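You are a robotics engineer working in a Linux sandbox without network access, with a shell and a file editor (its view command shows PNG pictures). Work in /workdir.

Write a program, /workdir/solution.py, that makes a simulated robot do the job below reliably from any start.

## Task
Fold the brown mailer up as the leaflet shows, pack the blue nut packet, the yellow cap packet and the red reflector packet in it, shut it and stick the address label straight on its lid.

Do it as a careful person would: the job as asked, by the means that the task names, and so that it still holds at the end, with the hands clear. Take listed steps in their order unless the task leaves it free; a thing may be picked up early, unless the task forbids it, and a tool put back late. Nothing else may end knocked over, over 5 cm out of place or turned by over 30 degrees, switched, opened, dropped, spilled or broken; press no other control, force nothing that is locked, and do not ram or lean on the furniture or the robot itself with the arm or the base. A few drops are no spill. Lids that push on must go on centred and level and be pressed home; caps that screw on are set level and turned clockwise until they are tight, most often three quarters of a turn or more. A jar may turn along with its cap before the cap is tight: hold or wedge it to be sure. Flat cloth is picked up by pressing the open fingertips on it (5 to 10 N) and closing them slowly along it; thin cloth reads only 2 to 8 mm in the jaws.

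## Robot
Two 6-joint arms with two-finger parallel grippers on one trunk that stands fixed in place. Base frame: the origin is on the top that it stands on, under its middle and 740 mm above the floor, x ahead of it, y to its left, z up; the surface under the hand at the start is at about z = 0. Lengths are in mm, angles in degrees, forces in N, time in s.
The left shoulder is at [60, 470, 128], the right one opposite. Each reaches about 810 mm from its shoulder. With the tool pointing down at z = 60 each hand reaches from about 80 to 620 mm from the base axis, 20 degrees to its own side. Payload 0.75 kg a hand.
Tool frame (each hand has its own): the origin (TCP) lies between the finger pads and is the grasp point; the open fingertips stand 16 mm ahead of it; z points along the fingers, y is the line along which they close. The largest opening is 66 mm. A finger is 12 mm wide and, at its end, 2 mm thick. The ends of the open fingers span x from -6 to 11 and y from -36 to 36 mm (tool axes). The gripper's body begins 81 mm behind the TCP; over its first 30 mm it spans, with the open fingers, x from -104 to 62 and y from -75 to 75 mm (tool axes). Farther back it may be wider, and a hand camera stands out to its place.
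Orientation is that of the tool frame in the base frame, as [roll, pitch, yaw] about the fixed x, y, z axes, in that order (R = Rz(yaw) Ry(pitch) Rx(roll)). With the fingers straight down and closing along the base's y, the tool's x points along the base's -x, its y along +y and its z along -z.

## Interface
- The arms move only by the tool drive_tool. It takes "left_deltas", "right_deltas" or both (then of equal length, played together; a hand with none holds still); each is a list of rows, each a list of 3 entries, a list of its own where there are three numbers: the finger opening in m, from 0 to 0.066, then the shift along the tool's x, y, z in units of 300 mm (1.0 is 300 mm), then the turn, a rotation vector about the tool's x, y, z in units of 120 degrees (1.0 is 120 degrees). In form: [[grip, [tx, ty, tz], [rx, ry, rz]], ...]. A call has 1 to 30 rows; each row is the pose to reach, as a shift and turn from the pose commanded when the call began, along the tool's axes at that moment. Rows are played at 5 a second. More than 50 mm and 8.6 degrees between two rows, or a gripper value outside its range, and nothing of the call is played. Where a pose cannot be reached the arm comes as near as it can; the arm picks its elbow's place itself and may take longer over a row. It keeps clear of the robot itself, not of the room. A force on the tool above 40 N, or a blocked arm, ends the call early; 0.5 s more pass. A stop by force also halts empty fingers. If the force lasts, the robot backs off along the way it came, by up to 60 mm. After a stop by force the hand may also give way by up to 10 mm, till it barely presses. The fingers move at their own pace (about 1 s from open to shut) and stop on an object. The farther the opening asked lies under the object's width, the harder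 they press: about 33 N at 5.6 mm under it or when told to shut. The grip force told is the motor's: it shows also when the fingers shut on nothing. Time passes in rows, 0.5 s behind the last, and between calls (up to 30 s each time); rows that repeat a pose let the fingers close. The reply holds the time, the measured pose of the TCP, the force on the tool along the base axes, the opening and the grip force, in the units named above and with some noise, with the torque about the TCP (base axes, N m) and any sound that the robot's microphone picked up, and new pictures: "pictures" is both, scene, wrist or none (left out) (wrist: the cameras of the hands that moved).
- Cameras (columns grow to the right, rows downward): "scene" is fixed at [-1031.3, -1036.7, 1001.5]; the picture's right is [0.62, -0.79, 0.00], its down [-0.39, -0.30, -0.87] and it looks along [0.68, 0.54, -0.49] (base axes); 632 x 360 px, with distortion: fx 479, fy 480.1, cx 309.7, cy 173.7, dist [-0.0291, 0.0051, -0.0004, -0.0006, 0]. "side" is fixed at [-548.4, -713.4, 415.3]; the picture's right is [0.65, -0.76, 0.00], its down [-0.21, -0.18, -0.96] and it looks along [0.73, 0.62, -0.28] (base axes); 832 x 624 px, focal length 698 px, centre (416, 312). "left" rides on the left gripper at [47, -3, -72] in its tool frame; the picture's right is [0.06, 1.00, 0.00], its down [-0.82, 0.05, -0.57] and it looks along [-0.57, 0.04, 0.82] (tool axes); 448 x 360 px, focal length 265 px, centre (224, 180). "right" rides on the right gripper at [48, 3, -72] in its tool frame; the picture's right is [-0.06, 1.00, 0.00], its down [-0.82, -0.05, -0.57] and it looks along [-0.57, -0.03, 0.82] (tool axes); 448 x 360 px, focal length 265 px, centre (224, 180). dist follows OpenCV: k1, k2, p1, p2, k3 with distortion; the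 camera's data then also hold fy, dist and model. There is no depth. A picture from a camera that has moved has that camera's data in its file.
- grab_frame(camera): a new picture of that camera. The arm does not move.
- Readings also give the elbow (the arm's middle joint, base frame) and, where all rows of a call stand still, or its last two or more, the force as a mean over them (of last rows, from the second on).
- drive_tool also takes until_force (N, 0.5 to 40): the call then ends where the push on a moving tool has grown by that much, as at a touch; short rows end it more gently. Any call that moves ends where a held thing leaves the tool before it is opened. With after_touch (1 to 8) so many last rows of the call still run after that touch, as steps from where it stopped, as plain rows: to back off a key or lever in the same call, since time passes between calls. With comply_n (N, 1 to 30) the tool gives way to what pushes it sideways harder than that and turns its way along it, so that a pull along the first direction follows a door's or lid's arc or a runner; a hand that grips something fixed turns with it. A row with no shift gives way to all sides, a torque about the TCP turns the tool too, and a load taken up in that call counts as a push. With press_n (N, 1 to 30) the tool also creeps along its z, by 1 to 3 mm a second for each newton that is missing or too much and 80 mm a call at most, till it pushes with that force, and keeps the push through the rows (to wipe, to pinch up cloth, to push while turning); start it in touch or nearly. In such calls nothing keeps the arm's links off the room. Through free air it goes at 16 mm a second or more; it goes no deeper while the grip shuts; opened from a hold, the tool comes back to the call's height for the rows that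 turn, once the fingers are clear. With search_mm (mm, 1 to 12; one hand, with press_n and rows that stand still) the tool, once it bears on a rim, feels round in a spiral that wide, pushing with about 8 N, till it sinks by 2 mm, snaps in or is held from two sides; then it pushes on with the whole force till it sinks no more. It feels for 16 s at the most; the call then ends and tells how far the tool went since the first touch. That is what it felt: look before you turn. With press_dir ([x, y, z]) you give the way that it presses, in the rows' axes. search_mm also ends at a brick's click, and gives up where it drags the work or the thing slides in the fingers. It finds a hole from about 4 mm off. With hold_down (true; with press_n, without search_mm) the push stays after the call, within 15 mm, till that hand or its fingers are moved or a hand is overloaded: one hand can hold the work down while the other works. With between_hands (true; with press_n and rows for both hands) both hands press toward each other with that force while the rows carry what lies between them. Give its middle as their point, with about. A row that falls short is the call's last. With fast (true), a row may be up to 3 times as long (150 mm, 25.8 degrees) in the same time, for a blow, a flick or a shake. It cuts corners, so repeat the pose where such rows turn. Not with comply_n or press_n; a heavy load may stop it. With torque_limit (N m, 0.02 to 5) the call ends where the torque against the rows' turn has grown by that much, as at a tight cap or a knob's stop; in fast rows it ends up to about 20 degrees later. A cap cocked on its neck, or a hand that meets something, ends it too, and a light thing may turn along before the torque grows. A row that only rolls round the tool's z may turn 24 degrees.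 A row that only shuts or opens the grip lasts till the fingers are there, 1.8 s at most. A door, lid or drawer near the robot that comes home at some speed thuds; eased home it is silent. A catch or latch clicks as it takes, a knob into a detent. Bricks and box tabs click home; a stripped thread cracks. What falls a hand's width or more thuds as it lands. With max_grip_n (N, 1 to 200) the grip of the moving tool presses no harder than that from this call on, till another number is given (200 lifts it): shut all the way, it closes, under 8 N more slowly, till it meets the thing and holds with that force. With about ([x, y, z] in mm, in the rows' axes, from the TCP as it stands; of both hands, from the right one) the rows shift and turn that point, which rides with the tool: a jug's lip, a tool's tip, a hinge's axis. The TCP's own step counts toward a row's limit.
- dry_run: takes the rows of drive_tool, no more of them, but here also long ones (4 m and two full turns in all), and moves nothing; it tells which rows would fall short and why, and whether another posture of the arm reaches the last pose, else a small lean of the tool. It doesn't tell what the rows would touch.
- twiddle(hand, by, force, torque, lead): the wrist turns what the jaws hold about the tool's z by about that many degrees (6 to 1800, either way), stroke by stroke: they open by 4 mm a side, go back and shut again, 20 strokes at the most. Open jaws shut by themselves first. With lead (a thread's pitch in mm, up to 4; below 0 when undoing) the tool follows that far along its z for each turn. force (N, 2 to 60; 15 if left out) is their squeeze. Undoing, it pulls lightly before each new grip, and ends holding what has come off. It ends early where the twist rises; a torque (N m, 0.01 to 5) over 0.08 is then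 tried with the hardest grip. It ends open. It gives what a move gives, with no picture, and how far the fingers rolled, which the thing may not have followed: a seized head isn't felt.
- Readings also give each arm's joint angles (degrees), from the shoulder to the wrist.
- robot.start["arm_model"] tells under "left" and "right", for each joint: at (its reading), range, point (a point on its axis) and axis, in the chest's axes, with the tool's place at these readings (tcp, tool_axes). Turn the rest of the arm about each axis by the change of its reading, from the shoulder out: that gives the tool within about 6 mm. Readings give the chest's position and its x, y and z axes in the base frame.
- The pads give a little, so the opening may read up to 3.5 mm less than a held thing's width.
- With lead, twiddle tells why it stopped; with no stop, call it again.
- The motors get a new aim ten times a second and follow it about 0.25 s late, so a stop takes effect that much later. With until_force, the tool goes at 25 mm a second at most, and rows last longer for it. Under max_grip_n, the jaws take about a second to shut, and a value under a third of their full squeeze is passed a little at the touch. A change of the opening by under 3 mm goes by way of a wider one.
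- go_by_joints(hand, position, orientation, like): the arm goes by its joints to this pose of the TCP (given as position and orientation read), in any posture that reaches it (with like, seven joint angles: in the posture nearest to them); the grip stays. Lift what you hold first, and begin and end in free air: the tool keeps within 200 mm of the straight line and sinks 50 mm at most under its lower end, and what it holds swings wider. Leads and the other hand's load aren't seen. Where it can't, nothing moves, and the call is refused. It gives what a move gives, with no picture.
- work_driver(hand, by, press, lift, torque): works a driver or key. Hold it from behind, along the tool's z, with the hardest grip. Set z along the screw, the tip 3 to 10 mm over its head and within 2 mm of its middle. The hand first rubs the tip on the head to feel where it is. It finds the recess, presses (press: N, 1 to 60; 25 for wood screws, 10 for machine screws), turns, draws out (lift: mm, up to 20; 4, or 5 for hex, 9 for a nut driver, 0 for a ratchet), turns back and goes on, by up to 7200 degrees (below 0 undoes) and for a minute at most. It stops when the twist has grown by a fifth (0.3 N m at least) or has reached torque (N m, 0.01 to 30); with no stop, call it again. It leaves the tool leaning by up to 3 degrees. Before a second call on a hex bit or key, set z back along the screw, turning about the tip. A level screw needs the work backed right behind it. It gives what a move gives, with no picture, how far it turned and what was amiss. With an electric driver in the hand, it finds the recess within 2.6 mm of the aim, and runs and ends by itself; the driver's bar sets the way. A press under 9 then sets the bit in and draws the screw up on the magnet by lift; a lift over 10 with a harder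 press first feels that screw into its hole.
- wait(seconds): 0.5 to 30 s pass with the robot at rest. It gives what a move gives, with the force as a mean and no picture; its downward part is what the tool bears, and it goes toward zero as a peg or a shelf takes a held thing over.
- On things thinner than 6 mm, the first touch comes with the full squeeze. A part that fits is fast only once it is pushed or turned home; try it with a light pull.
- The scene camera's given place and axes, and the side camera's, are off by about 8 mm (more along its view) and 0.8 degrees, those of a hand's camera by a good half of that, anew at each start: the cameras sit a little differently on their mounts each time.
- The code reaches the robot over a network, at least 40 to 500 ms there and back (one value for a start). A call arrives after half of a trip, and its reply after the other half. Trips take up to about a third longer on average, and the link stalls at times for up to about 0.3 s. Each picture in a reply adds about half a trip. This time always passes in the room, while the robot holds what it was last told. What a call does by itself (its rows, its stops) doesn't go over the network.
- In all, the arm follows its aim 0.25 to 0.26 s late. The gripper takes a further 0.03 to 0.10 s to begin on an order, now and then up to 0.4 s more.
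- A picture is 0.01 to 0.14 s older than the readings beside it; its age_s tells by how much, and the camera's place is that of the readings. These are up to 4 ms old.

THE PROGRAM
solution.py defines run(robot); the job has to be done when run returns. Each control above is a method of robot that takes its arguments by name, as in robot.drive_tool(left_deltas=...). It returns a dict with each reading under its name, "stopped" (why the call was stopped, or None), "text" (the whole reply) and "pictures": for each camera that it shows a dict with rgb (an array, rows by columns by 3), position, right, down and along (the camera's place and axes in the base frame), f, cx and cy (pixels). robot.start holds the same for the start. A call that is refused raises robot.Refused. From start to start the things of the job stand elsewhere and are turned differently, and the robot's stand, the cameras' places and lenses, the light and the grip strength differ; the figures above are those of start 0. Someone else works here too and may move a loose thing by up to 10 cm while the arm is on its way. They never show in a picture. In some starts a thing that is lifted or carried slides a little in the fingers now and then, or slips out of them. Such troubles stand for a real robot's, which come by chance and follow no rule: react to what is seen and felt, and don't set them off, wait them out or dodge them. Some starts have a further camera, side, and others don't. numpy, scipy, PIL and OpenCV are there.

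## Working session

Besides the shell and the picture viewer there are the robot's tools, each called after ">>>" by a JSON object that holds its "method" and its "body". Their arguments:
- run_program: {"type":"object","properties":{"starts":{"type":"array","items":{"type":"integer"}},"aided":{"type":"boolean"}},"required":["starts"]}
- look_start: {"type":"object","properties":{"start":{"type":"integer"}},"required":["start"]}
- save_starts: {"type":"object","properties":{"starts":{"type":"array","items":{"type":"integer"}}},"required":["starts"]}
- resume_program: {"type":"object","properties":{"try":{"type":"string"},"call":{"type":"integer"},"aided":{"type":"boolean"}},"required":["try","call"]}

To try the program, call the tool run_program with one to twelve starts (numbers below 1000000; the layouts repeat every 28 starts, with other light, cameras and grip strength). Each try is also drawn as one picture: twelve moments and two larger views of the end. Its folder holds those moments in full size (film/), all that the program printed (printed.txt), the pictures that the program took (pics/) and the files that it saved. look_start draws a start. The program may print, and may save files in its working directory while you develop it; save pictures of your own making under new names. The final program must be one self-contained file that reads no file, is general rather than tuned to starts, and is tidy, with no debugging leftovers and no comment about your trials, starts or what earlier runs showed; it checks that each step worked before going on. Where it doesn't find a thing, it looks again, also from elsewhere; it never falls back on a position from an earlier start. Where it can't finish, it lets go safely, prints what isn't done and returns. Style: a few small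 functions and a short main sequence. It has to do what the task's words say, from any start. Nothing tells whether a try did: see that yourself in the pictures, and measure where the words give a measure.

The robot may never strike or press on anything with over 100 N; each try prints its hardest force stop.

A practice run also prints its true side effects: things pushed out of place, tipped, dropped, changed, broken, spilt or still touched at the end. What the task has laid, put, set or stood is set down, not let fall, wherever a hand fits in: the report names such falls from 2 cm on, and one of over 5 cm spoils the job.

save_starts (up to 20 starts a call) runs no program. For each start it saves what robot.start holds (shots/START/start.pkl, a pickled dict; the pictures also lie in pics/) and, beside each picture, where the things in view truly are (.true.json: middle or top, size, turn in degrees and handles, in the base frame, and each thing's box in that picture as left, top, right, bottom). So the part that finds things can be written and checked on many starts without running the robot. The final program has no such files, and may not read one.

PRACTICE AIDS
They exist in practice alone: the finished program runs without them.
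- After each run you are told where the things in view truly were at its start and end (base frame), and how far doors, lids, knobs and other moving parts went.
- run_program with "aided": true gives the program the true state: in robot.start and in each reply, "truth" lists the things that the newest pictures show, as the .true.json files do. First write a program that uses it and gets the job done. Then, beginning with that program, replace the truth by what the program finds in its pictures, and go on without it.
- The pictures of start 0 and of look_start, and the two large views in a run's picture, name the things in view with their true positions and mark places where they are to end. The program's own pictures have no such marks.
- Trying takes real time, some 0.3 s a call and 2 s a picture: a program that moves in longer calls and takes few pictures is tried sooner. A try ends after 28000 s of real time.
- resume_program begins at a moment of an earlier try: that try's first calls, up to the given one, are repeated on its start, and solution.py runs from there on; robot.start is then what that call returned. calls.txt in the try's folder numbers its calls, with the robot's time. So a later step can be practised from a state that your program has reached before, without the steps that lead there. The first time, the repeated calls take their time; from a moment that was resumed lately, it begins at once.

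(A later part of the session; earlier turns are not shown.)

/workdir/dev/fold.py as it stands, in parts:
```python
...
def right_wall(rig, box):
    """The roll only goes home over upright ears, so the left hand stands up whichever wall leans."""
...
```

>>> {"method": "run_program", "body": {"starts": [0,5,10,12,13,25], "aided": true}}

```text
start 0: the program ran to its end; ended at 508 s after 214 calls; force stops 0; side effects: none; picture: runs/052_start0/film.png
truly, at the start (base frame, mm): brown mailer middle [102.0, 191.0, 2.0], turned -83.0 degrees; blue nut packet middle [17.0, -185.0, 20.0], turned 3.0 degrees; brown mailer inside top [106.0, 192.0, 3.0], turned -83.0 degrees; yellow cap packet middle [28.0, -265.0, 20.0], turned 7.0 degrees; red reflector packet middle [120.0, -217.0, 20.0], turned -83.0 degrees; address label middle [217.0, -209.0, 87.0], turned -85.0 degrees; brown mailer right lid wing middle [284.0, 103.0, 2.0], turned to 0.0 degrees (shut 90.0, open 0.0); brown mailer right back ear middle [200.0, 82.0, 2.0], turned to 0.0 degrees (shut 90.0, open 0.0); brown mailer right inner wall middle [124.0, -1.0, 2.0], turned to 0.0 degrees (shut 90.0, open 0.0); label feeder middle [260.0, -206.0, 49.0], turned -85.0 degrees; brown mailer right wall top middle [120.0, 31.0, 2.0], turned to 0.0 degrees (shut 90.0, open 0.0); brown mailer right outer wall middle [116.0, 64.0, 2.0], turned to -0.0 degrees (shut 90.0, open 0.0); brown mailer lid middle [271.0, 211.0, 2.0], turned to -0.0 degrees (shut 90.0, open 0.0); mailer leaflet middle [520.0, 153.0, 133.0], turned -94.0 degrees; brown mailer back wall middle [187.0, 201.0, 2.0], turned to -0.0 degrees (shut 90.0, open 0.0); brown mailer tuck flap middle [351.0, 220.0, 2.0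], turned to -0.0 degrees (shut 90.0, open 0.0)
truly, at the end (base frame, mm): brown mailer middle [202.0, 171.0, 2.0], turned -90.0 degrees; blue nut packet middle [17.0, -185.0, 20.0], turned 3.0 degrees; brown mailer inside top [206.0, 171.0, 3.0], turned -90.0 degrees; yellow cap packet middle [28.0, -265.0, 20.0], turned 7.0 degrees; red reflector packet middle [120.0, -217.0, 20.0], turned -83.0 degrees; address label middle [217.0, -209.0, 87.0], turned -85.0 degrees; brown mailer left lid wing middle [294.0, 281.0, 110.0], turned to 0.5 degrees (shut 90.0, open 0.0); brown mailer right lid wing middle [296.0, 63.0, 110.0], turned to -1.1 degrees (shut 90.0, open 0.0); brown mailer tuck flap middle [309.0, 172.0, 188.0], turned to 19.6 degrees (shut 90.0, open 0.0); brown mailer right inner wall middle [203.0, 62.0, 66.0], turned to 74.2 degrees (shut 90.0, open 0.0); brown mailer right wall top middle [203.0, 36.0, 51.0], turned to 29.9 degrees (shut 90.0, open 0.0); brown mailer lid middle [294.0, 172.0, 110.0], turned to 2.9 degrees (shut 90.0, open 0.0); brown mailer right back ear middle [245.0, 75.0, 36.0], turned to 87.2 degrees (shut 90.0, open 0.0); brown mailer right outer wall middle [203.0, 54.0, 25.0], turned to 51.3 degrees (shut 90.0, open 0.0); brown mailer left back ear middle [268.0, 292.0, 28.0], turned to -0.9 degrees (shut 90.0, open 0.0); brown mailer right front ear middle [164.0, 75.0, 35.0], turned to 86.2 degrees (shut 90.0, open 0.0)
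truly, parts that move: brown mailer right lid wing turns from 90 (shut) to 0 (open) degrees: 0 at the start, -5.7 to 0.3 on the way, -1.1 at the end; brown mailer right back ear turns from 90 (shut) to 0 (open) degrees: 0 at the start, -4.4 to 161.3 on the way, 87.2 at the end; brown mailer right inner wall turns from 90 (shut) to 0 (open) degrees: 0 at the start, 0 to 125.7 on the way, 74.2 at the end; brown mailer right wall top turns from 90 (shut) to 0 (open) degrees: 0 at the start, -1.1 to 62.5 on the way, 29.9 at the end; brown mailer right outer wall turns from 90 (shut) to 0 (open) degrees: -0 at the start, -3.8 to 90.5 on the way, 51.3 at the end; brown mailer lid turns from 90 (shut) to 0 (open) degrees: -0 at the start, -1.9 to 17.5 on the way, 2.9 at the end; brown mailer back wall turns from 90 (shut) to 0 (open) degrees: -0 at the start, -0 to 92.4 on the way, 70.3 at the end; brown mailer tuck flap turns from 90 (shut) to 0 (open) degrees: -0 at the start, -0 to 50.5 on the way, 19.6 at the end
VAR (102, 28)
STOP 59 lever:938<prise<front_wall stopped in row 7 (left hand): the held thing left the tool; the commanded pose is now the measured one
STOP 208 release:822<right_wall stopped in row 1 (right hand): the held thing left the tool; the commanded pose is now the measured one
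right wall: stopped in row 1 (right hand): the held thing left the tool; the commanded pose is now the measured one
the right hand cannot reach [192.  79. 164.]
FAILED right wall
done 3 ['right ears'] cpu 15

start 5: the program ran to its end; ended at 532 s after 225 calls; force stops 0; side effects: none; picture: runs/052_start5/film.png
truly, at the start (base frame, mm): brown mailer middle [56.0, 177.0, 2.0], turned -97.0 degrees; blue nut packet middle [20.0, -139.0, 20.0], turned -1.0 degrees; brown mailer inside top [60.0, 176.0, 3.0], turned -97.0 degrees; yellow cap packet middle [27.0, -218.0, 20.0], turned 3.0 degrees; red reflector packet middle [121.0, -177.0, 20.0], turned -87.0 degrees; address label middle [219.0, -175.0, 87.0], turned -89.0 degrees; brown mailer right lid wing middle [213.0, 48.0, 2.0], turned to 0.0 degrees (shut 90.0, open 0.0); brown mailer tuck flap middle [305.0, 146.0, 2.0], turned to -0.0 degrees (shut 90.0, open 0.0); label feeder middle [262.0, -174.0, 49.0], turned -89.0 degrees; brown mailer lid middle [225.0, 156.0, 2.0], turned to -0.0 degrees (shut 90.0, open 0.0); brown mailer right back ear middle [125.0, 47.0, 2.0], turned to 0.0 degrees (shut 90.0, open 0.0); mailer leaflet middle [510.0, 162.0, 133.0], turned -98.0 degrees; brown mailer back wall middle [141.0, 166.0, 2.0], turned to -0.0 degrees (shut 90.0, open 0.0); spares board middle [151.0, -176.0, 6.0], turned -89.0 degrees; brown mailer left lid wing middle [239.0, 264.0, 2.0], turned to 0.0 degrees (shut 90.0, open 0.0); brown mailer right outer wall middle [40.0, 49.0, 2.0], turned to -0.0 degrees (shut 90.0, open 0.0)
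truly, at the end (base frame, mm): brown mailer middle [361.0, 50.0, 64.0], turned 134.0 degrees; blue nut packet middle [20.0, -139.0, 20.0], turned -1.0 degrees; brown mailer inside top [359.0, 47.0, 62.0], turned 134.0 degrees; yellow cap packet middle [27.0, -218.0, 20.0], turned 3.0 degrees; red reflector packet middle [121.0, -177.0, 20.0], turned -87.0 degrees; address label middle [219.0, -175.0, 87.0], turned -89.0 degrees; brown mailer tuck flap middle [203.0, -88.0, 109.0], turned to 18.8 degrees (shut 90.0, open 0.0); brown mailer lid middle [258.0, -48.0, 68.0], turned to 4.6 degrees (shut 90.0, open 0.0); brown mailer right inner wall middle [246.0, 103.0, 79.0], turned to 75.6 degrees (shut 90.0, open 0.0); brown mailer right lid wing middle [184.0, 28.0, 43.0], turned to -1.4 degrees (shut 90.0, open 0.0); brown mailer front wall middle [364.0, 73.0, 126.0], turned to 83.2 degrees (shut 90.0, open 0.0); brown mailer right front ear middle [288.0, 126.0, 88.0], turned to 84.7 degrees (shut 90.0, open 0.0); brown mailer right wall top middle [237.0, 127.0, 64.0], turned to 33.2 degrees (shut 90.0, open 0.0); brown mailer left lid wing middle [331.0, -125.0, 92.0], turned to -0.7 degrees (shut 90.0, open 0.0); brown mailer right back ear middle [257.0, 79.0, 34.0], turned to 83.6 degrees (shut 90.0, open 0.0); brown mailer right outer wall middle [267.0, 124.0, 52.0], turned to 48.7 degrees (shut 90.0, open 0.0)
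truly, parts that move: brown mailer right lid wing turns from 90 (shut) to 0 (open) degrees: 0 at the start, -5.5 to 0.3 on the way, -1.4 at the end; brown mailer tuck flap turns from 90 (shut) to 0 (open) degrees: -0 at the start, -0 to 50.8 on the way, 18.8 at the end; brown mailer lid turns from 90 (shut) to 0 (open) degrees: -0 at the start, -1.7 to 18.5 on the way, 4.6 at the end; brown mailer right back ear turns from 90 (shut) to 0 (open) degrees: 0 at the start, -4.6 to 160.1 on the way, 83.6 at the end; brown mailer back wall turns from 90 (shut) to 0 (open) degrees: -0 at the start, -0 to 92.4 on the way, 69.6 at the end; brown mailer left lid wing turns from 90 (shut) to 0 (open) degrees: 0 at the start, -0.7 to 0.3 on the way, -0.7 at the end; brown mailer right outer wall turns from 90 (shut) to 0 (open) degrees: -0 at the start, -4.2 to 90.5 on the way, 48.7 at the end; brown mailer left back ear turns from 90 (shut) to 0 (open) degrees: 0 at the start, -1.1 to 0.2 on the way, -1 at the end
VAR (102, 28)
STOP 61 lever:938<prise<front_wall stopped in row 7 (left hand): the held thing left the tool; the commanded pose is now the measured one
215 LOOK inspect:847 lr BAD 32/0.05 47/0.07 42/0.06 190/0.35 5.2s err=[-146.2 122.8 -43.8] back=84(91) Lfrontear=-13(-9) Router=58(90) Rtop=55(33) Rinner=42(76)
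220 LOOK inspect:847 lr BAD 25/0.03 54/0.08 56/0.08 173/0.34 5.5s err=[-146.2 122.8 -43.8] back=84(70) Lfrontear=-13(-9) Router=58(90) Rtop=55(33) Rinner=42(76)
225 LOOK inspect:847 lr BAD 34/0.05 57/0.08 55/0.07 178/0.32 5.8s err=[-146.2 122.8 -43.8] back=84(70) Lfrontear=-13(-9) Router=58(49) Rtop=55(33) Rinner=42(76)
GAVE UP right wall the mailer is not where or as it should be
done 3 ['right ears'] cpu 31

start 10: the program ran to its end; ended at 217 s after 105 calls; force stops 1, the hardest at 48 N; side effects: none; picture: runs/052_start10/film.png
truly, at the start (base frame, mm): brown mailer middle [60.0, 219.0, 2.0], turned -120.0 degrees; blue nut packet middle [45.0, -132.0, 20.0], turned 1.0 degrees; brown mailer inside top [64.0, 217.0, 3.0], turned -120.0 degrees; yellow cap packet middle [55.0, -211.0, 20.0], turned 5.0 degrees; red reflector packet middle [147.0, -165.0, 20.0], turned -85.0 degrees; address label middle [245.0, -160.0, 87.0], turned -87.0 degrees; label feeder middle [288.0, -157.0, 49.0], turned -87.0 degrees; mailer leaflet middle [493.0, 217.0, 133.0], turned -76.0 degrees; brown mailer tuck flap middle [277.0, 92.0, 2.0], turned to -0.0 degrees (shut 90.0, open 0.0); brown mailer left lid wing middle [263.0, 226.0, 2.0], turned to 0.0 degrees (shut 90.0, open 0.0); brown mailer lid middle [207.0, 133.0, 2.0], turned to -0.0 degrees (shut 90.0, open 0.0); spares board middle [177.0, -164.0, 6.0], turned -87.0 degrees; brown mailer left back ear middle [194.0, 280.0, 2.0], turned to 0.0 degrees (shut 90.0, open 0.0); brown mailer back wall middle [134.0, 176.0, 2.0], turned to -0.0 degrees (shut 90.0, open 0.0); brown mailer right lid wing middle [153.0, 39.0, 2.0], turned to 0.0 degrees (shut 90.0, open 0.0); brown mailer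 right back ear middle [73.0, 73.0, 2.0], turned to 0.0 degrees (shut 90.0, open 0.0)
truly, at the end (base frame, mm): brown mailer middle [120.0, 213.0, 3.0], turned -91.0 degrees; blue nut packet middle [45.0, -132.0, 20.0], turned 1.0 degrees; brown mailer inside top [124.0, 213.0, 4.0], turned -91.0 degrees; yellow cap packet middle [55.0, -211.0, 20.0], turned 5.0 degrees; red reflector packet middle [147.0, -165.0, 20.0], turned -85.0 degrees; address label middle [245.0, -160.0, 87.0], turned -87.0 degrees; brown mailer left back ear middle [207.0, 332.0, 2.0], turned to 0.2 degrees (shut 90.0, open 0.0); brown mailer left outer wall middle [123.0, 341.0, 3.0], turned to 0.2 degrees (shut 90.0, open 0.0); brown mailer right inner wall middle [116.0, 20.0, 3.0], turned to 0.0 degrees (shut 90.0, open 0.0); brown mailer right wall top middle [117.0, 53.0, 3.0], turned to 0.0 degrees (shut 90.0, open 0.0); brown mailer left wall top middle [123.0, 374.0, 4.0], turned to -0.0 degrees (shut 90.0, open 0.0); brown mailer right back ear middle [202.0, 92.0, 2.0], turned to 1.1 degrees (shut 90.0, open 0.0); brown mailer right outer wall middle [118.0, 85.0, 3.0], turned to 0.3 degrees (shut 90.0, open 0.0); brown mailer left inner wall middle [124.0, 407.0, 4.0], turned to -0.0 degrees (shut 90.0, open 0.0); brown mailer left lid wing middle [293.0, 319.0, 2.0], turned to 0.4 degrees (shut 90.0, open 0.0); brown mailer right front ear middle [41.0, 95.0, 23.0], turned to 0.2 degrees (shut 90.0, open 0.0)
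truly, parts that move: brown mailer tuck flap turns from 90 (shut) to 0 (open) degrees: -0 at the start, -0 to 0.4 on the way, 0.4 at the end; brown mailer left lid wing turns from 90 (shut) to 0 (open) degrees: 0 at the start, 0 to 0.4 on the way, 0.4 at the end; brown mailer lid turns from 90 (shut) to 0 (open) degrees: -0 at the start, -0 to -0 on the way, 0 at the end; brown mailer left back ear turns from 90 (shut) to 0 (open) degrees: 0 at the start, 0 to 0.2 on the way, 0.2 at the end; brown mailer back wall turns from 90 (shut) to 0 (open) degrees: -0 at the start, -0 to 1.6 on the way, 0.7 at the end; brown mailer right lid wing turns from 90 (shut) to 0 (open) degrees: 0 at the start, 0 to 0.4 on the way, 0.4 at the end; brown mailer right back ear turns from 90 (shut) to 0 (open) degrees: 0 at the start, 0 to 1.1 on the way, 1.1 at the end; brown mailer left inner wall turns from 90 (shut) to 0 (open) degrees: 0 at the start, 0 to 0 on the way, -0 at the end
VAR (102, 28)
STOP 95 lever:938<prise<front_wall stopped in row 7 (left hand): the held thing left the tool; the commanded pose is now the measured one
STOP 101 front_wall:1006 stopped in row 20 (left hand): the force on the tool passed its limit at 48 N (the readings are from after the
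front wall: stopped in row 20 (left hand): the force on the tool passed its limit at 48 N (the readings are from after the stop); the commanded pose is now the measured one
FAILED front wall
done 0 [] cpu 9

start 12: the program ran to its end; ended at 536 s after 246 calls; force stops 0; side effects: none; picture: runs/052_start12/film.png
truly, at the start (base frame, mm): brown mailer middle [78.0, 215.0, 2.0], turned -111.0 degrees; blue nut packet middle [22.0, -144.0, 20.0], turned -2.0 degrees; brown mailer inside top [82.0, 214.0, 3.0], turned -111.0 degrees; yellow cap packet middle [28.0, -224.0, 20.0], turned 2.0 degrees; red reflector packet middle [122.0, -183.0, 20.0], turned -88.0 degrees; address label middle [220.0, -182.0, 87.0], turned -90.0 degrees; brown mailer tuck flap middle [312.0, 124.0, 2.0], turned to -0.0 degrees (shut 90.0, open 0.0); label feeder middle [263.0, -182.0, 49.0], turned -90.0 degrees; mailer leaflet middle [501.0, 186.0, 133.0], turned -75.0 degrees; brown mailer lid middle [237.0, 153.0, 2.0], turned to -0.0 degrees (shut 90.0, open 0.0); brown mailer left lid wing middle [277.0, 254.0, 2.0], turned to 0.0 degrees (shut 90.0, open 0.0); brown mailer right lid wing middle [198.0, 52.0, 2.0], turned to 0.0 degrees (shut 90.0, open 0.0); brown mailer back wall middle [158.0, 184.0, 2.0], turned to -0.0 degrees (shut 90.0, open 0.0); brown mailer left back ear middle [200.0, 296.0, 2.0], turned to 0.0 degrees (shut 90.0, open 0.0); brown mailer right back ear middle [113.0, 73.0, 2.0], turned to 0.0 degrees (shut 90.0, open 0.0); spares board middle [152.0, -183.0, 6.0], turned -90.0 degrees
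truly, at the end (base frame, mm): brown mailer middle [207.0, 8.0, 2.0], turned -170.0 degrees; blue nut packet middle [22.0, -144.0, 20.0], turned -2.0 degrees; brown mailer inside top [208.0, 4.0, 3.0], turned -170.0 degrees; yellow cap packet middle [28.0, -224.0, 20.0], turned 2.0 degrees; red reflector packet middle [122.0, -183.0, 20.0], turned -88.0 degrees; address label middle [220.0, -182.0, 87.0], turned -90.0 degrees; brown mailer tuck flap middle [225.0, -97.0, 188.0], turned to 19.3 degrees (shut 90.0, open 0.0); brown mailer lid middle [222.0, -83.0, 110.0], turned to 2.4 degrees (shut 90.0, open 0.0); brown mailer right lid wing middle [115.0, -102.0, 110.0], turned to -1.3 degrees (shut 90.0, open 0.0); brown mailer left lid wing middle [329.0, -65.0, 111.0], turned to 0.8 degrees (shut 90.0, open 0.0); brown mailer right inner wall middle [97.0, -10.0, 68.0], turned to 75.1 degrees (shut 90.0, open 0.0); brown mailer right wall top middle [72.0, -15.0, 51.0], turned to 26.0 degrees (shut 90.0, open 0.0); brown mailer right back ear middle [119.0, -50.0, 36.0], turned to 85.5 degrees (shut 90.0, open 0.0); brown mailer back wall middle [218.0, -57.0, 30.0], turned to 70.6 degrees (shut 90.0, open 0.0); brown mailer right front ear middle [106.0, 30.0, 35.0], turned to 86.9 degrees (shut 90.0, open 0.0); brown mailer front wall middle [196.0, 71.0, 30.0], turned to 76.5 degrees (shut 90.0, open 0.0)
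truly, parts that move: brown mailer tuck flap turns from 90 (shut) to 0 (open) degrees: -0 at the start, -0 to 48.3 on the way, 19.3 at the end; brown mailer lid turns from 90 (shut) to 0 (open) degrees: -0 at the start, -0.1 to 17.8 on the way, 2.4 at the end; brown mailer left lid wing turns from 90 (shut) to 0 (open) degrees: 0 at the start, 0 to 1 on the way, 0.8 at the end; brown mailer right lid wing turns from 90 (shut) to 0 (open) degrees: 0 at the start, -2.2 to 5.6 on the way, -1.3 at the end; brown mailer back wall turns from 90 (shut) to 0 (open) degrees: -0 at the start, -0.1 to 91.5 on the way, 70.6 at the end; brown mailer left back ear turns from 90 (shut) to 0 (open) degrees: 0 at the start, -1.2 to 0.2 on the way, -0.4 at the end; brown mailer right back ear turns from 90 (shut) to 0 (open) degrees: 0 at the start, -4.8 to 160.3 on the way, 85.5 at the end; brown mailer left wall top turns from 90 (shut) to 0 (open) degrees: 0 at the start, 0 to 2.5 on the way, 2.5 at the end
VAR (102, 28)
236 LOOK inspect:847 lr BAD 23/0.04 22/0.04 36/0.07 93/0.15 5.6s err=[5.8 166.0 79.6] front=84(76) back=84(71) Lfrontear=6(10) Router=58(90) Rtop=55(26) Rinner=42(75)
241 LOOK inspect:847 lr BAD 13/0.01 46/0.06 19/0.03 81/0.13 7.1s err=[5.8 166.0 79.6] front=84(76) back=84(71) Lfrontear=6(10) Router=58(90) Rtop=55(26) Rinner=42(75)
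246 LOOK inspect:847 lr BAD 25/0.04 35/0.05 22/0.04 73/0.12 5.9s err=[5.8 166.0 79.6] front=84(76) back=84(71) Lfrontear=6(10) Router=58(90) Rtop=55(26) Rinner=42(75)
GAVE UP right wall the mailer is not where or as it should be
done 3 ['right ears'] cpu 33

start 13: the program ran to its end; ended at 466 s after 231 calls; force stops 0; side effects: none; picture: runs/052_start13/film.png
truly, at the start (base frame, mm): brown mailer middle [118.0, 184.0, 2.0], turned -68.0 degrees; blue nut packet middle [8.0, -140.0, 20.0], turned 0.0 degrees; brown mailer inside top [122.0, 186.0, 3.0], turned -68.0 degrees; yellow cap packet middle [16.0, -219.0, 20.0], turned 4.0 degrees; red reflector packet middle [110.0, -176.0, 20.0], turned -86.0 degrees; address label middle [208.0, -173.0, 87.0], turned -88.0 degrees; label feeder middle [251.0, -171.0, 49.0], turned -88.0 degrees; brown mailer right back ear middle [241.0, 104.0, 2.0], turned to 0.0 degrees (shut 90.0, open 0.0); brown mailer right lid wing middle [318.0, 147.0, 2.0], turned to 0.0 degrees (shut 90.0, open 0.0); brown mailer right wall top middle [178.0, 35.0, 2.0], turned to 0.0 degrees (shut 90.0, open 0.0); brown mailer right inner wall middle [189.0, 5.0, 2.0], turned to 0.0 degrees (shut 90.0, open 0.0); brown mailer right outer wall middle [165.0, 65.0, 2.0], turned to -0.0 degrees (shut 90.0, open 0.0); spares board middle [140.0, -175.0, 6.0], turned -88.0 degrees; brown mailer back wall middle [198.0, 216.0, 2.0], turned to -0.0 degrees (shut 90.0, open 0.0); brown mailer lid middle [277.0, 247.0, 2.0], turned to -0.0 degrees (shut 90.0, open 0.0); brown mailer right front ear middle [84.0, 42.0, 2.0], turned to -0.0 degrees (shut 90.0, open 0.0)
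truly, at the end (base frame, mm): brown mailer middle [224.0, 25.0, 2.0], turned -156.0 degrees; blue nut packet middle [8.0, -140.0, 20.0], turned 0.0 degrees; brown mailer inside top [226.0, 21.0, 3.0], turned -156.0 degrees; yellow cap packet middle [16.0, -219.0, 20.0], turned 4.0 degrees; red reflector packet middle [110.0, -176.0, 20.0], turned -86.0 degrees; address label middle [208.0, -173.0, 87.0], turned -88.0 degrees; brown mailer tuck flap middle [270.0, -75.0, 187.0], turned to 19.3 degrees (shut 90.0, open 0.0); brown mailer lid middle [263.0, -61.0, 109.0], turned to 3.5 degrees (shut 90.0, open 0.0); brown mailer right lid wing middle [165.0, -107.0, 110.0], turned to -1.3 degrees (shut 90.0, open 0.0); brown mailer right inner wall middle [121.0, -22.0, 68.0], turned to 80.9 degrees (shut 90.0, open 0.0); brown mailer left lid wing middle [362.0, -16.0, 110.0], turned to 0.1 degrees (shut 90.0, open 0.0); brown mailer right back ear middle [154.0, -54.0, 37.0], turned to 86.3 degrees (shut 90.0, open 0.0); brown mailer right wall top middle [99.0, -32.0, 50.0], turned to 19.1 degrees (shut 90.0, open 0.0); brown mailer back wall middle [252.0, -36.0, 29.0], turned to 68.9 degrees (shut 90.0, open 0.0); brown mailer right front ear middle [120.0, 18.0, 33.0], turned to 84.3 degrees (shut 90.0, open 0.0); brown mailer front wall middle [199.0, 81.0, 30.0], turned to 80.4 degrees (shut 90.0, open 0.0)
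truly, parts that move: brown mailer right back ear turns from 90 (shut) to 0 (open) degrees: 0 at the start, -4.8 to 164.4 on the way, 86.3 at the end; brown mailer right lid wing turns from 90 (shut) to 0 (open) degrees: 0 at the start, -5.5 to 0.2 on the way, -1.3 at the end; brown mailer right wall top turns from 90 (shut) to 0 (open) degrees: 0 at the start, -1 to 62.3 on the way, 19.1 at the end; brown mailer right inner wall turns from 90 (shut) to 0 (open) degrees: 0 at the start, 0 to 137.2 on the way, 80.9 at the end; brown mailer right outer wall turns from 90 (shut) to 0 (open) degrees: -0 at the start, -8.5 to 90.5 on the way, 90.4 at the end; brown mailer back wall turns from 90 (shut) to 0 (open) degrees: -0 at the start, -0 to 92.4 on the way, 68.9 at the end; brown mailer lid turns from 90 (shut) to 0 (open) degrees: -0 at the start, -1 to 17.3 on the way, 3.5 at the end; brown mailer right front ear turns from 90 (shut) to 0 (open) degrees: -0 at the start, -20.2 to 160.6 on the way, 84.3 at the end
VAR (102, 28)
STOP 72 lever:938<prise<front_wall stopped in row 7 (left hand): the held thing left the tool; the commanded pose is now the measured one
FAILED right wall
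done 3 ['right ears'] cpu 20

start 25: the program ran to its end; ended at 483 s after 222 calls; force stops 0; side effects: none; picture: runs/052_start25/film.png
truly, at the start (base frame, mm): brown mailer middle [108.0, 187.0, 2.0], turned -127.0 degrees; blue nut packet middle [31.0, -138.0, 20.0], turned -1.0 degrees; brown mailer inside top [111.0, 185.0, 3.0], turned -127.0 degrees; yellow cap packet middle [38.0, -217.0, 20.0], turned 3.0 degrees; red reflector packet middle [132.0, -175.0, 20.0], turned -87.0 degrees; address label middle [230.0, -173.0, 87.0], turned -89.0 degrees; label feeder middle [273.0, -172.0, 49.0], turned -89.0 degrees; brown mailer tuck flap middle [308.0, 35.0, 2.0], turned to -0.0 degrees (shut 90.0, open 0.0); brown mailer lid middle [244.0, 84.0, 2.0], turned to -0.0 degrees (shut 90.0, open 0.0); brown mailer left lid wing middle [310.0, 170.0, 2.0], turned to 0.0 degrees (shut 90.0, open 0.0); mailer leaflet middle [533.0, 185.0, 133.0], turned -100.0 degrees; brown mailer back wall middle [177.0, 135.0, 2.0], turned to -0.0 degrees (shut 90.0, open 0.0); brown mailer right lid wing middle [179.0, -3.0, 2.0], turned to 0.0 degrees (shut 90.0, open 0.0); brown mailer left back ear middle [248.0, 231.0, 2.0], turned to 0.0 degrees (shut 90.0, open 0.0); spares board middle [162.0, -174.0, 6.0], turned -89.0 degrees; brown mailer right back ear middle [103.0, 40.0, 2.0], turned to 0.0 degrees (shut 90.0, open 0.0)
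truly, at the end (base frame, mm): brown mailer middle [201.0, 176.0, 2.0], turned -88.0 degrees; blue nut packet middle [31.0, -138.0, 20.0], turned -1.0 degrees; brown mailer inside top [205.0, 176.0, 3.0], turned -88.0 degrees; yellow cap packet middle [38.0, -217.0, 20.0], turned 3.0 degrees; red reflector packet middle [132.0, -175.0, 20.0], turned -87.0 degrees; address label middle [230.0, -173.0, 87.0], turned -89.0 degrees; brown mailer left lid wing middle [289.0, 287.0, 111.0], turned to 0.6 degrees (shut 90.0, open 0.0); brown mailer tuck flap middle [306.0, 179.0, 189.0], turned to 19.2 degrees (shut 90.0, open 0.0); brown mailer right lid wing middle [296.0, 70.0, 111.0], turned to -0.8 degrees (shut 90.0, open 0.0); brown mailer right inner wall middle [204.0, 67.0, 63.0], turned to 75.0 degrees (shut 90.0, open 0.0); brown mailer right wall top middle [205.0, 40.0, 50.0], turned to 35.5 degrees (shut 90.0, open 0.0); brown mailer lid middle [292.0, 179.0, 110.0], turned to 2.9 degrees (shut 90.0, open 0.0); brown mailer right back ear middle [246.0, 81.0, 36.0], turned to 86.8 degrees (shut 90.0, open 0.0); brown mailer right front ear middle [165.0, 78.0, 35.0], turned to 83.8 degrees (shut 90.0, open 0.0); brown mailer left back ear middle [264.0, 298.0, 28.0], turned to 0.5 degrees (shut 90.0, open 0.0); brown mailer right outer wall middle [204.0, 59.0, 24.0], turned to 50.1 degrees (shut 90.0, open 0.0)
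truly, parts that move: brown mailer tuck flap turns from 90 (shut) to 0 (open) degrees: -0 at the start, -0 to 49.7 on the way, 19.2 at the end; brown mailer lid turns from 90 (shut) to 0 (open) degrees: -0 at the start, -2.3 to 18 on the way, 2.9 at the end; brown mailer left lid wing turns from 90 (shut) to 0 (open) degrees: 0 at the start, 0 to 0.6 on the way, 0.6 at the end; brown mailer back wall turns from 90 (shut) to 0 (open) degrees: -0 at the start, -0 to 92.4 on the way, 71 at the end; brown mailer right lid wing turns from 90 (shut) to 0 (open) degrees: 0 at the start, -5.4 to 0.5 on the way, -0.8 at the end; brown mailer left back ear turns from 90 (shut) to 0 (open) degrees: 0 at the start, 0 to 0.6 on the way, 0.5 at the end; brown mailer right back ear turns from 90 (shut) to 0 (open) degrees: 0 at the start, -5.8 to 162.8 on the way, 86.8 at the end; brown mailer left wall top turns from 90 (shut) to 0 (open) degrees: 0 at the start, 0 to 0.7 on the way, 0.5 at the end
VAR (102, 28)
FAILED right wall
done 3 ['right ears'] cpu 20
```

```bash
cd /workdir; for s in 0 13; do echo "#### $s"; sed -n '/^== right wall/,$p' runs/052_start$s/log.txt | grep -v "^TEXT" | sed 's/<right_wall//; s/ t=[0-9]*//' | cut -c1-150 | sed -n '5,30p'; done; for s in 0 5 10 12 13 25; do grep "front_wall:100[6-9]\|bear.*front_wall" runs/052_start$s/log.txt | grep -v prise | sed 's/ t=[0-9]*//' | cut -c1-130 | tail -3; done
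```

```text
#### 0
140 pinch:871<grab_back box=[204 173 1]t0 L[78 72 45] e[-4 -2 -1] F[-1 1 9] g=2.2 back=65
141 raise_side:1132 box=[209 212 0]t9 L[75 78 66] e[-1 -1 -1] F[-3 0 -0] g=1.9 back=68 Louter=2
142 travel:797<raise_side box=[209 212 0]t9 R[-13 -209 61] e[1 1 3] F[0 0 1] g=66.0 
143 raise_side:1134 box=[208 178 0]t9 L[75 78 66] e[-1 -1 -1] F[1 0 1] g=1.9 R[-13 -175 59] e[0 1 1] F[-1 0 1] g=66.0 
144 raise_side:1136 box=[204 176 -1]t6 L[76 72 46] e[-3 -1 1] F[0 1 3] g=1.9 R[-7 -159 77] e[-1 0 -0] F[0 -4 -1] g=66.0 back=74 Rinner=7 Router=25 Rto
145 raise_side:1137 box=[204 176 -1]t6 L[76 72 46] e[-3 -1 0] F[1 0 12] g=1.9 
146 raise_side:1139 box=[205 176 0]t2 R[-10 -76 122] e[-1 -1 -1] F[-1 -4 -1] g=66.0 back=69 Router=84
147 stand_up:1194 box=[205 175 0]t0 L[57 72 49] e[-1 -2 2] F[4 -2 8] g=2.2 back=92 lid=0 Rinner=5 Rtop=6 Rwing=-6
148 roll_over:1150 box=[205 176 0]t0 R[-8 -38 112] e[0 0 1] F[-1 -7 1] g=66.0 lid=-2 Rfrontear=91 Rinner=34 Rtop=22 Rwing=-4
149 roll_over:1151 box=[205 176 0]t0 R[-9 -61 91] e[0 2 1] F[1 5 2] g=0.0 Rbackear=90 Rinner=36 Router=90
150 roll_over:1152 box=[205 176 0]t0 R[-10 -92 79] e[-1 2 -0] F[1 6 1] g=66.0 
151 roll_over:1153 box=[205 176 0]t0 R[-12 -108 37] e[-2 4 1] F[2 11 2] g=66.0 Rfrontear=89 Rinner=123
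152 roll_over:1154 box=[204 173 1]t0 R[-12 -90 40] e[-2 0 8] F[-2 -12 8] g=21.1 Rinner=126 Rtop=25
153 roll_over:1155 box=[204 174 1]t0 R[-12 -91 40] e[-2 1 8] F[0 2 7] g=21.1 
154 work_in:1163 box=[204 174 1]t0 R[-12 -91 42] e[-2 -1 8] F[-1 -4 9] g=18.7 o90.4 t25.2 i125.2 tab(65.4,14.1) f77.3 b91.6 
155 work_in:1163 box=[204 174 1]t0 R[-11 -92 43] e[-2 -1 8] F[-1 -2 7] g=17.3 o90.4 t25.0 i125.7 tab(65.7,13.9) f77.3 b91.6 
156 work_in:1163 box=[205 174 1]t0 R[-12 -92 42] e[-2 0 8] F[-3 -11 7] g=16.3 o90.4 t30.7 i124.9 tab(69.7,11.3) f77.3 b91.6 
157 work_in:1163 box=[205 175 1]t0 R[-12 -93 41] e[-1 0 8] F[-2 -11 7] g=15.8 o90.4 t34.2 i124.5 tab(72.3,9.9) f77.3 b91.6 
158 work_in:1163 box=[205 175 1]t0 R[-13 -93 42] e[-2 0 8] F[0 0 7] g=15.4 o90.4 t33.9 i124.3 tab(71.9,10.1) f77.3 b91.6 
159 work_in:1163 box=[205 175 1]t0 R[-12 -94 43] e[-2 0 8] F[-1 -3 3] g=14.6 o90.4 t33.7 i124.7 tab(72.1,10.0) f77.3 b91.6 
160 work_in:1163 box=[205 175 1]t0 R[-13 -94 41] e[-2 0 8] F[-4 -11 8] g=13.4 o90.4 t39.2 i123.8 tab(76.1,8.1) f77.3 b91.6 
161 work_in:1163 box=[205 175 1]t0 R[-12 -94 41] e[-2 0 8] F[-2 -12 8] g=13.2 o90.4 t42.5 i123.4 tab(78.8,7.0) f77.3 b91.6 
162 work_in:1171 box=[205 175 1]t0 R[-12 -94 41] e[-1 0 8] F[-1 -8 12] g=13.0 o90.4 t42.8 i123.5 tab(79.2,6.9) f77.3 b91.6 
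163 release:822 box=[205 177 1]t0 L[55 142 78] e[-2 -2 -1] F[0 0 -2] g=30.2 Louter=0 Rtop=50 Rwing=-1
164 travel:797<pinch<grab_front box=[205 177 1]t0 L[-64 83 76] e[-2 -2 1] F[1 0 2] g=36.2 back=90 front=81 Rinner=121 Rtop=57
165 pinch:870<grab_front box=[206 177 1]t0 L[-56 69 34] e[0 -1 1] F[-1 -1 2] g=36.2 Rtop=59
#### 13
152 pinch:871<grab_back box=[193 173 1]t0 L[87 73 45] e[-3 -1 0] F[-2 1 6] g=2.1 back=66
153 raise_side:1132 box=[197 212 0]t9 L[85 79 67] e[0 -1 0] F[-2 0 0] g=1.8 Louter=2
154 travel:797<raise_side box=[198 212 0]t9 R[0 -213 59] e[2 -2 1] F[0 0 1] g=65.4 
155 raise_side:1134 box=[195 178 0]t9 L[85 79 65] e[-2 0 -2] F[0 1 -2] g=1.8 R[2 -179 56] e[0 -2 -2] F[-1 0 1] g=65.4 
156 raise_side:1136 box=[194 176 -1]t4 L[86 74 46] e[-1 0 1] F[-2 2 2] g=1.8 R[6 -161 75] e[1 -1 -1] F[-1 -4 -1] g=65.7 back=71 Rinner=7 Router=25 Rto
157 raise_side:1137 box=[194 176 -1]t4 L[86 74 46] e[-1 0 1] F[2 0 12] g=1.8 
158 raise_side:1139 box=[195 175 0]t0 R[3 -75 122] e[2 0 -1] F[-1 -4 -0] g=65.7 back=67 Rfrontear=88 Router=84
159 stand_up:1194 box=[196 175 0]t0 L[65 74 49] e[0 0 2] F[4 0 8] g=2.1 back=92 lid=0 Rtop=6 Rwing=-6
160 roll_over:1150 box=[195 175 0]t0 R[3 -35 113] e[3 3 2] F[0 -2 1] g=65.7 Rfrontear=90 Rinner=28 Rtop=29 Rwing=-3
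161 roll_over:1151 box=[195 175 0]t0 R[2 -61 90] e[1 2 1] F[2 4 2] g=0.0 Rbackear=90 Router=90
162 roll_over:1152 box=[195 175 0]t0 R[2 -92 78] e[1 2 -1] F[2 5 2] g=65.7 Rinner=30
163 roll_over:1153 box=[195 175 0]t0 R[0 -109 34] e[-1 4 -3] F[2 11 -2] g=66.0 Rinner=118 Rtop=33
164 roll_over:1154 box=[195 174 1]t0 R[-1 -93 34] e[0 -1 1] F[-2 -11 3] g=19.2 Rinner=126 Rwing=-5
165 roll_over:1155 box=[195 174 1]t0 R[-1 -93 36] e[-1 1 4] F[0 2 5] g=15.9 Rtop=39
166 work_in:1163 box=[195 174 1]t0 R[-1 -93 36] e[-1 0 3] F[0 1 4] g=13.5 o90.4 t42.4 i124.4 tab(79.7,6.8) f80.6 b91.6 
167 work_in:1163 box=[195 174 1]t0 R[-1 -94 37] e[-1 1 2] F[2 4 3] g=12.9 o90.4 t44.5 i124.2 tab(81.5,6.2) f80.6 b91.5 
168 work_in:1163 box=[195 174 1]t0 R[-1 -95 36] e[0 0 3] F[-3 -10 4] g=10.5 o90.4 t51.0 i122.9 tab(86.4,4.9) f80.6 b91.5 
169 work_in:1163 box=[195 174 1]t0 R[-1 -95 36] e[-1 1 3] F[-2 -10 4] g=9.3 o90.5 t54.6 i122.4 tab(89.4,4.3) f80.6 b91.5 
170 work_in:1169 box=[195 174 1]t0 R[-1 -96 32] e[0 0 -1] F[0 2 18] g=8.7 o90.5 t58.8 i120.6 tab(91.6,3.8) f80.6 b91.5 
171 work_in:1170 box=[195 174 1]t0 R[-1 -96 24] e[0 0 -5] F[1 2 19] g=9.0 o90.4 t59.7 i119.8 tab(91.7,3.7) f80.6 b91.5 
172 work_in:1169 box=[195 174 1]t0 R[-1 -96 21] e[-1 0 -8] F[2 5 4] g=8.7 o90.4 t59.9 i119.6 tab(91.7,3.7) f81.3 b91.5 
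173 work_in:1170 box=[195 174 1]t0 R[-1 -96 21] e[0 0 -4] F[1 1 14] g=8.7 o90.4 t60.1 i119.4 tab(91.7,3.7) f81.3 b91.5 
174 work_in:1169 box=[195 174 1]t0 R[-1 -96 20] e[-1 0 -4] F[0 0 0] g=8.7 o90.4 t60.3 i119.3 tab(91.7,3.7) f81.4 b91.5 
175 work_in:1170 box=[195 174 1]t0 R[-1 -96 19] e[-1 0 -2] F[0 -2 9] g=9.0 o90.4 t60.5 i119.1 tab(91.7,3.7) f81.5 b91.5 
176 work_in:1169 box=[195 174 1]t0 R[-1 -96 18] e[-1 0 -2] F[2 4 4] g=9.0 o90.4 t60.5 i119.1 tab(91.7,3.7) f81.5 b91.5 
177 work_in:1170 box=[195 174 1]t0 R[-1 -96 18] e[-1 0 1] F[1 -1 9] g=9.0 o90.4 t60.5 i119.0 tab(91.6,3.7) f81.5 b91.5 
65 front_wall:1006 box=[95 209 3]t0 L[-26 43 37] e[2 -1 1] F[-1 2 3] g=2.4 front=128
66 front_wall:1007 box=[95 209 3]t0 L[-18 43 29] e[0 -1 4] F[-2 2 28] g=2.4 front=142 Lfrontear=-8 Rfrontear=-8
68 front_wall:1007 box=[87 207 0]t0 L[-16 44 30] e[1 -3 5] F[0 3 32] g=2.6 front=143 Lfrontear=-9 Rfrontear=-9
69 bear:806<front_wall box=[87 207 0]t0 L[-15 44 29] e[2 -3 4] F[-1 2 18] g=2.6 front=145 Lfrontear=-18 Rfrontear=-18
70 bear:806<front_wall box=[87 207 0]t0 L[-14 44 27] e[3 -3 2] F[0 1 27] g=2.6 front=148 Lfrontear=-23 Rfrontear=-23
101 front_wall:1006 box=[109 218 -2]t0 L[-65 44 52] e[0 0 0] F[1 -2 3] g=6.2 back=0 front=84 Lfrontear=-27
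79 front_wall:1006 box=[94 218 -1]t0 L[-28 46 38] e[3 -4 2] F[1 1 6] g=2.6 front=127 Lfrontear=-24
80 front_wall:1007 box=[93 219 -1]t0 L[-18 45 28] e[2 -4 3] F[-1 -2 27] g=2.6 front=144 Lfrontear=-19 Rfrontear=-10
79 front_wall:1007 box=[82 212 4]t0 L[-8 43 30] e[1 -1 5] F[0 4 33] g=2.4 front=143 Lfrontear=-9 Rfrontear=-9
80 bear:806<front_wall box=[82 212 4]t0 L[-7 43 29] e[3 0 3] F[2 3 23] g=2.4 front=145 Lfrontear=-17 Rfrontear=-17
81 bear:806<front_wall box=[82 212 4]t0 L[-6 43 27] e[3 -1 2] F[3 2 30] g=2.4 Lfrontear=-20 Rfrontear=-20
77 front_wall:1006 box=[85 218 1]t0 L[-19 43 38] e[2 -1 2] F[0 1 6] g=2.6 front=128 Lfrontear=-14
78 front_wall:1007 box=[85 217 2]t0 L[-10 44 30] e[1 -1 4] F[-1 3 29] g=2.6 front=144 Rfrontear=-10
```

```bash
cd /workdir
for s in 5; do echo "#### $s"; sed -n '/^== right wall/,$p' runs/052_start$s/log.txt | grep -v "^TEXT" | sed 's/<right_wall//; s/ t=[0-9]*//' | cut -c1-150 | sed -n '3p;12,36p'; done; for s in 0 12 13 25; do grep "LOOK" runs/052_start$s/log.txt | sed 's/LOOK//; s/[0-9]*\/[01].[0-9]* //g' | cut -c1-110 | sed -n '/grab_front/,$p' | head -6; echo; done
```

```text
#### 5
140 LOOK approach:856<pinch<grab_back lr ok 557/0.92 557/0.92 0.7s err=[3.8 0.8 1.2] Lfrontear=-13(-9)
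149 stand_up:1194 box=[211 173 0]t0 L[56 75 49] e[2 -1 2] F[5 -1 7] g=2.2 back=92 lid=0 Rtop=6 Rwing=-6
150 roll_over:1150 box=[211 173 0]t0 R[-10 -34 112] e[2 0 1] F[-1 -7 2] g=65.9 lid=-2 Rfrontear=90 Rinner=38 Rtop=19 Rwing=-4
151 roll_over:1151 box=[211 173 0]t0 R[-10 -58 91] e[1 2 1] F[1 4 2] g=0.0 Rbackear=90 Router=90
152 roll_over:1152 box=[211 174 0]t0 R[-11 -91 79] e[0 2 0] F[1 5 1] g=65.6 Rinner=40
153 roll_over:1153 box=[210 174 0]t0 R[-11 -108 36] e[-2 3 -0] F[2 9 0] g=65.9 Rinner=128
154 roll_over:1154 box=[210 172 1]t0 R[-13 -89 37] e[-1 1 5] F[-3 -12 6] g=20.5 Rinner=134
155 roll_over:1155 box=[210 172 1]t0 R[-13 -89 37] e[-1 2 5] F[0 -2 2] g=19.8 Rtop=21
156 work_in:1163 box=[210 172 1]t0 R[-12 -88 39] e[-1 0 6] F[-1 -4 8] g=17.6 o90.4 t21.5 i132.9 tab(69.5,12.3) f83.1 b91.6 
157 work_in:1163 box=[211 172 1]t0 R[-13 -89 41] e[-1 1 6] F[0 -3 7] g=16.3 o90.4 t21.5 i133.1 tab(69.7,12.2) f83.1 b91.6 
158 work_in:1163 box=[211 173 1]t0 R[-14 -91 39] e[-1 1 6] F[-3 -12 7] g=15.4 o90.4 t27.7 i131.2 tab(73.2,10.2) f83.1 b91.6 
159 work_in:1163 box=[211 173 1]t0 R[-14 -91 38] e[-1 1 6] F[-2 -11 4] g=14.7 o90.4 t32.6 i129.7 tab(76.1,8.7) f83.1 b91.6 
160 work_in:1163 box=[211 173 1]t0 R[-13 -91 39] e[-1 1 5] F[0 1 6] g=14.4 o90.4 t32.8 i129.4 tab(75.9,8.8) f83.1 b91.6 
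161 work_in:1163 box=[211 173 1]t0 R[-13 -91 40] e[-1 1 5] F[-1 0 6] g=13.8 o90.4 t33.0 i129.5 tab(76.2,8.6) f83.1 b91.6 
162 work_in:1163 box=[211 173 1]t0 R[-14 -92 39] e[-1 1 5] F[-2 -9 7] g=12.8 o90.4 t38.3 i127.8 tab(79.4,7.3) f83.1 b91.6 
163 work_in:1163 box=[211 173 1]t0 R[-14 -92 38] e[-1 1 5] F[-3 -12 5] g=12.2 o90.4 t43.6 i126.0 tab(82.5,6.1) f83.1 b91.6 
164 work_in:1171 box=[211 173 1]t0 R[-14 -93 38] e[-1 1 5] F[-3 -10 11] g=11.8 o90.4 t44.1 i125.9 tab(82.9,6.0) f83.1 b91.6 
165 release:822 box=[211 173 1]t0 L[54 147 77] e[2 -2 -2] F[-1 0 -2] g=30.4 Rinner=124 Rtop=50
166 travel:797<pinch<grab_front box=[212 175 0]t0 L[-60 83 77] e[0 -2 1] F[0 1 2] g=36.5 Louter=0 Rinner=120 Rtop=59 Rwing=-2
167 pinch:870<grab_front box=[212 175 0]t0 L[-57 70 34] e[-1 1 0] F[0 1 2] g=36.5 
168 pinch:871<grab_front box=[212 175 0]t0 L[-58 71 32] e[-1 1 -2] F[0 3 5] g=1.9 
169 stand_up:1194 box=[214 175 -1]t0 L[-58 71 32] e[-2 2 -2] F[-5 5 4] g=2.9 front=85
170 work_in:1163 box=[214 175 -1]t0 R[-12 -94 35] e[0 4 2] F[3 10 5] g=9.0 o90.4 t60.3 i119.2 tab(91.6,3.7) f85.2 b91.6 
171 work_in:1163 box=[214 174 -1]t0 R[-13 -92 36] e[0 4 2] F[2 10 3] g=11.8 o90.4 t51.8 i122.6 tab(86.8,4.8) f86.4 b91.6 
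172 work_in:1163 box=[214 173 -2]t0 R[-12 -93 34] e[-2 1 1] F[-2 -7 6] g=9.0 o90.5 t56.4 i121.4 tab(90.1,4.1) f86.8 b91.6 
173 work_in:1163 box=[214 173 -2]t0 R[-12 -94 34] e[-2 2 1] F[-2 -8 5] g=8.6 o90.4 t59.5 i120.0 tab(91.7,3.8) f86.9 b91.6 
109  approach:856<pinch<grab_front lr ok 0.5s err=[1.7 1.4 0.4] 
116  inspect:847<slide<ears r ok 0.4s err=[5.5 -0.9 0.2] 
131  inspect:847<slide<ears r ok 0.4s err=[4.0 -2.0 -0.4] 
136  inspect:847 lr ok 0.3s err=[3.5 -1.6 0.4] 
138  approach:856<pinch<grab_back lr ok 0.3s err=[3.5 -2.2 0.5] 
214  inspect:847 lr ok 2.0s err=[4.9 -1.3 0.2] tuck=13(20) Lfrontear=-5(-1) Lbackear=5(-1) Rfrontear=89(86) Rt

122  approach:856<pinch<grab_front lr ok 0.6s err=[0.7 3.4 0.0] front=81(76) Lfrontear=4(10)
129  inspect:847<slide<ears r ok 0.3s err=[3.1 1.6 -0.2] Lfrontear=4(10)
144  inspect:847<slide<ears r ok 0.2s err=[3.2 0.9 -0.5] Lfrontear=5(10) Rfrontear=84(88)
149  inspect:847 lr ok 0.3s err=[2.9 1.3 0.4] Lfrontear=5(10) Rfrontear=85(88)
151  approach:856<pinch<grab_back lr ok 0.3s err=[2.8 1.0 0.6] Lfrontear=6(10)
236  inspect:847 lr BAD 5.6s err=[5.8 166.0 79.6] front=84(76) back=84(71) Lfrontear=6(10) Router=58(90) Rtop=

121  approach:856<pinch<grab_front lr ok 0.5s err=[10.7 3.0 -0.2] tuck=24(19)
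128  inspect:847<slide<ears r ok 0.4s err=[16.3 0.6 -0.2] 
143  inspect:847<slide<ears r ok 0.4s err=[15.1 -0.3 0.2] 
148  inspect:847 lr ok 0.3s err=[12.9 -0.6 -0.3] 
150  approach:856<pinch<grab_back lr ok 0.3s err=[14.4 -2.0 0.5] 
231  inspect:847 lr ok 5.6s err=[12.2 -1.0 -0.1] tuck=0(19) Ltop=0(3) Router=48(90) Rtop=53(19) Rinner=46(81)

118  approach:856<pinch<grab_front lr ok 0.5s err=[9.8 -0.4 -0.4] Lfrontear=-4(-0) Lbackear=-4(1) Rfrontear=-6
125  inspect:847<slide<ears r ok 0.4s err=[11.3 -3.2 -0.4] Lfrontear=-5(-0) Rfrontear=-7(-3)
140  inspect:847<slide<ears r ok 0.4s err=[10.2 -3.2 -0.1] Lfrontear=-4(-0)
145  inspect:847 lr ok 0.3s err=[9.3 -2.9 -0.8] Lfrontear=-4(-0)
147  approach:856<pinch<grab_back lr ok 0.3s err=[9.0 -3.2 -0.7] 
222  inspect:847 lr ok 5.9s err=[9.9 -3.7 -0.9] back=76(71) tuck=2(19) Lbackear=6(0) Rtop=59(36) Rinner=45(75)
```

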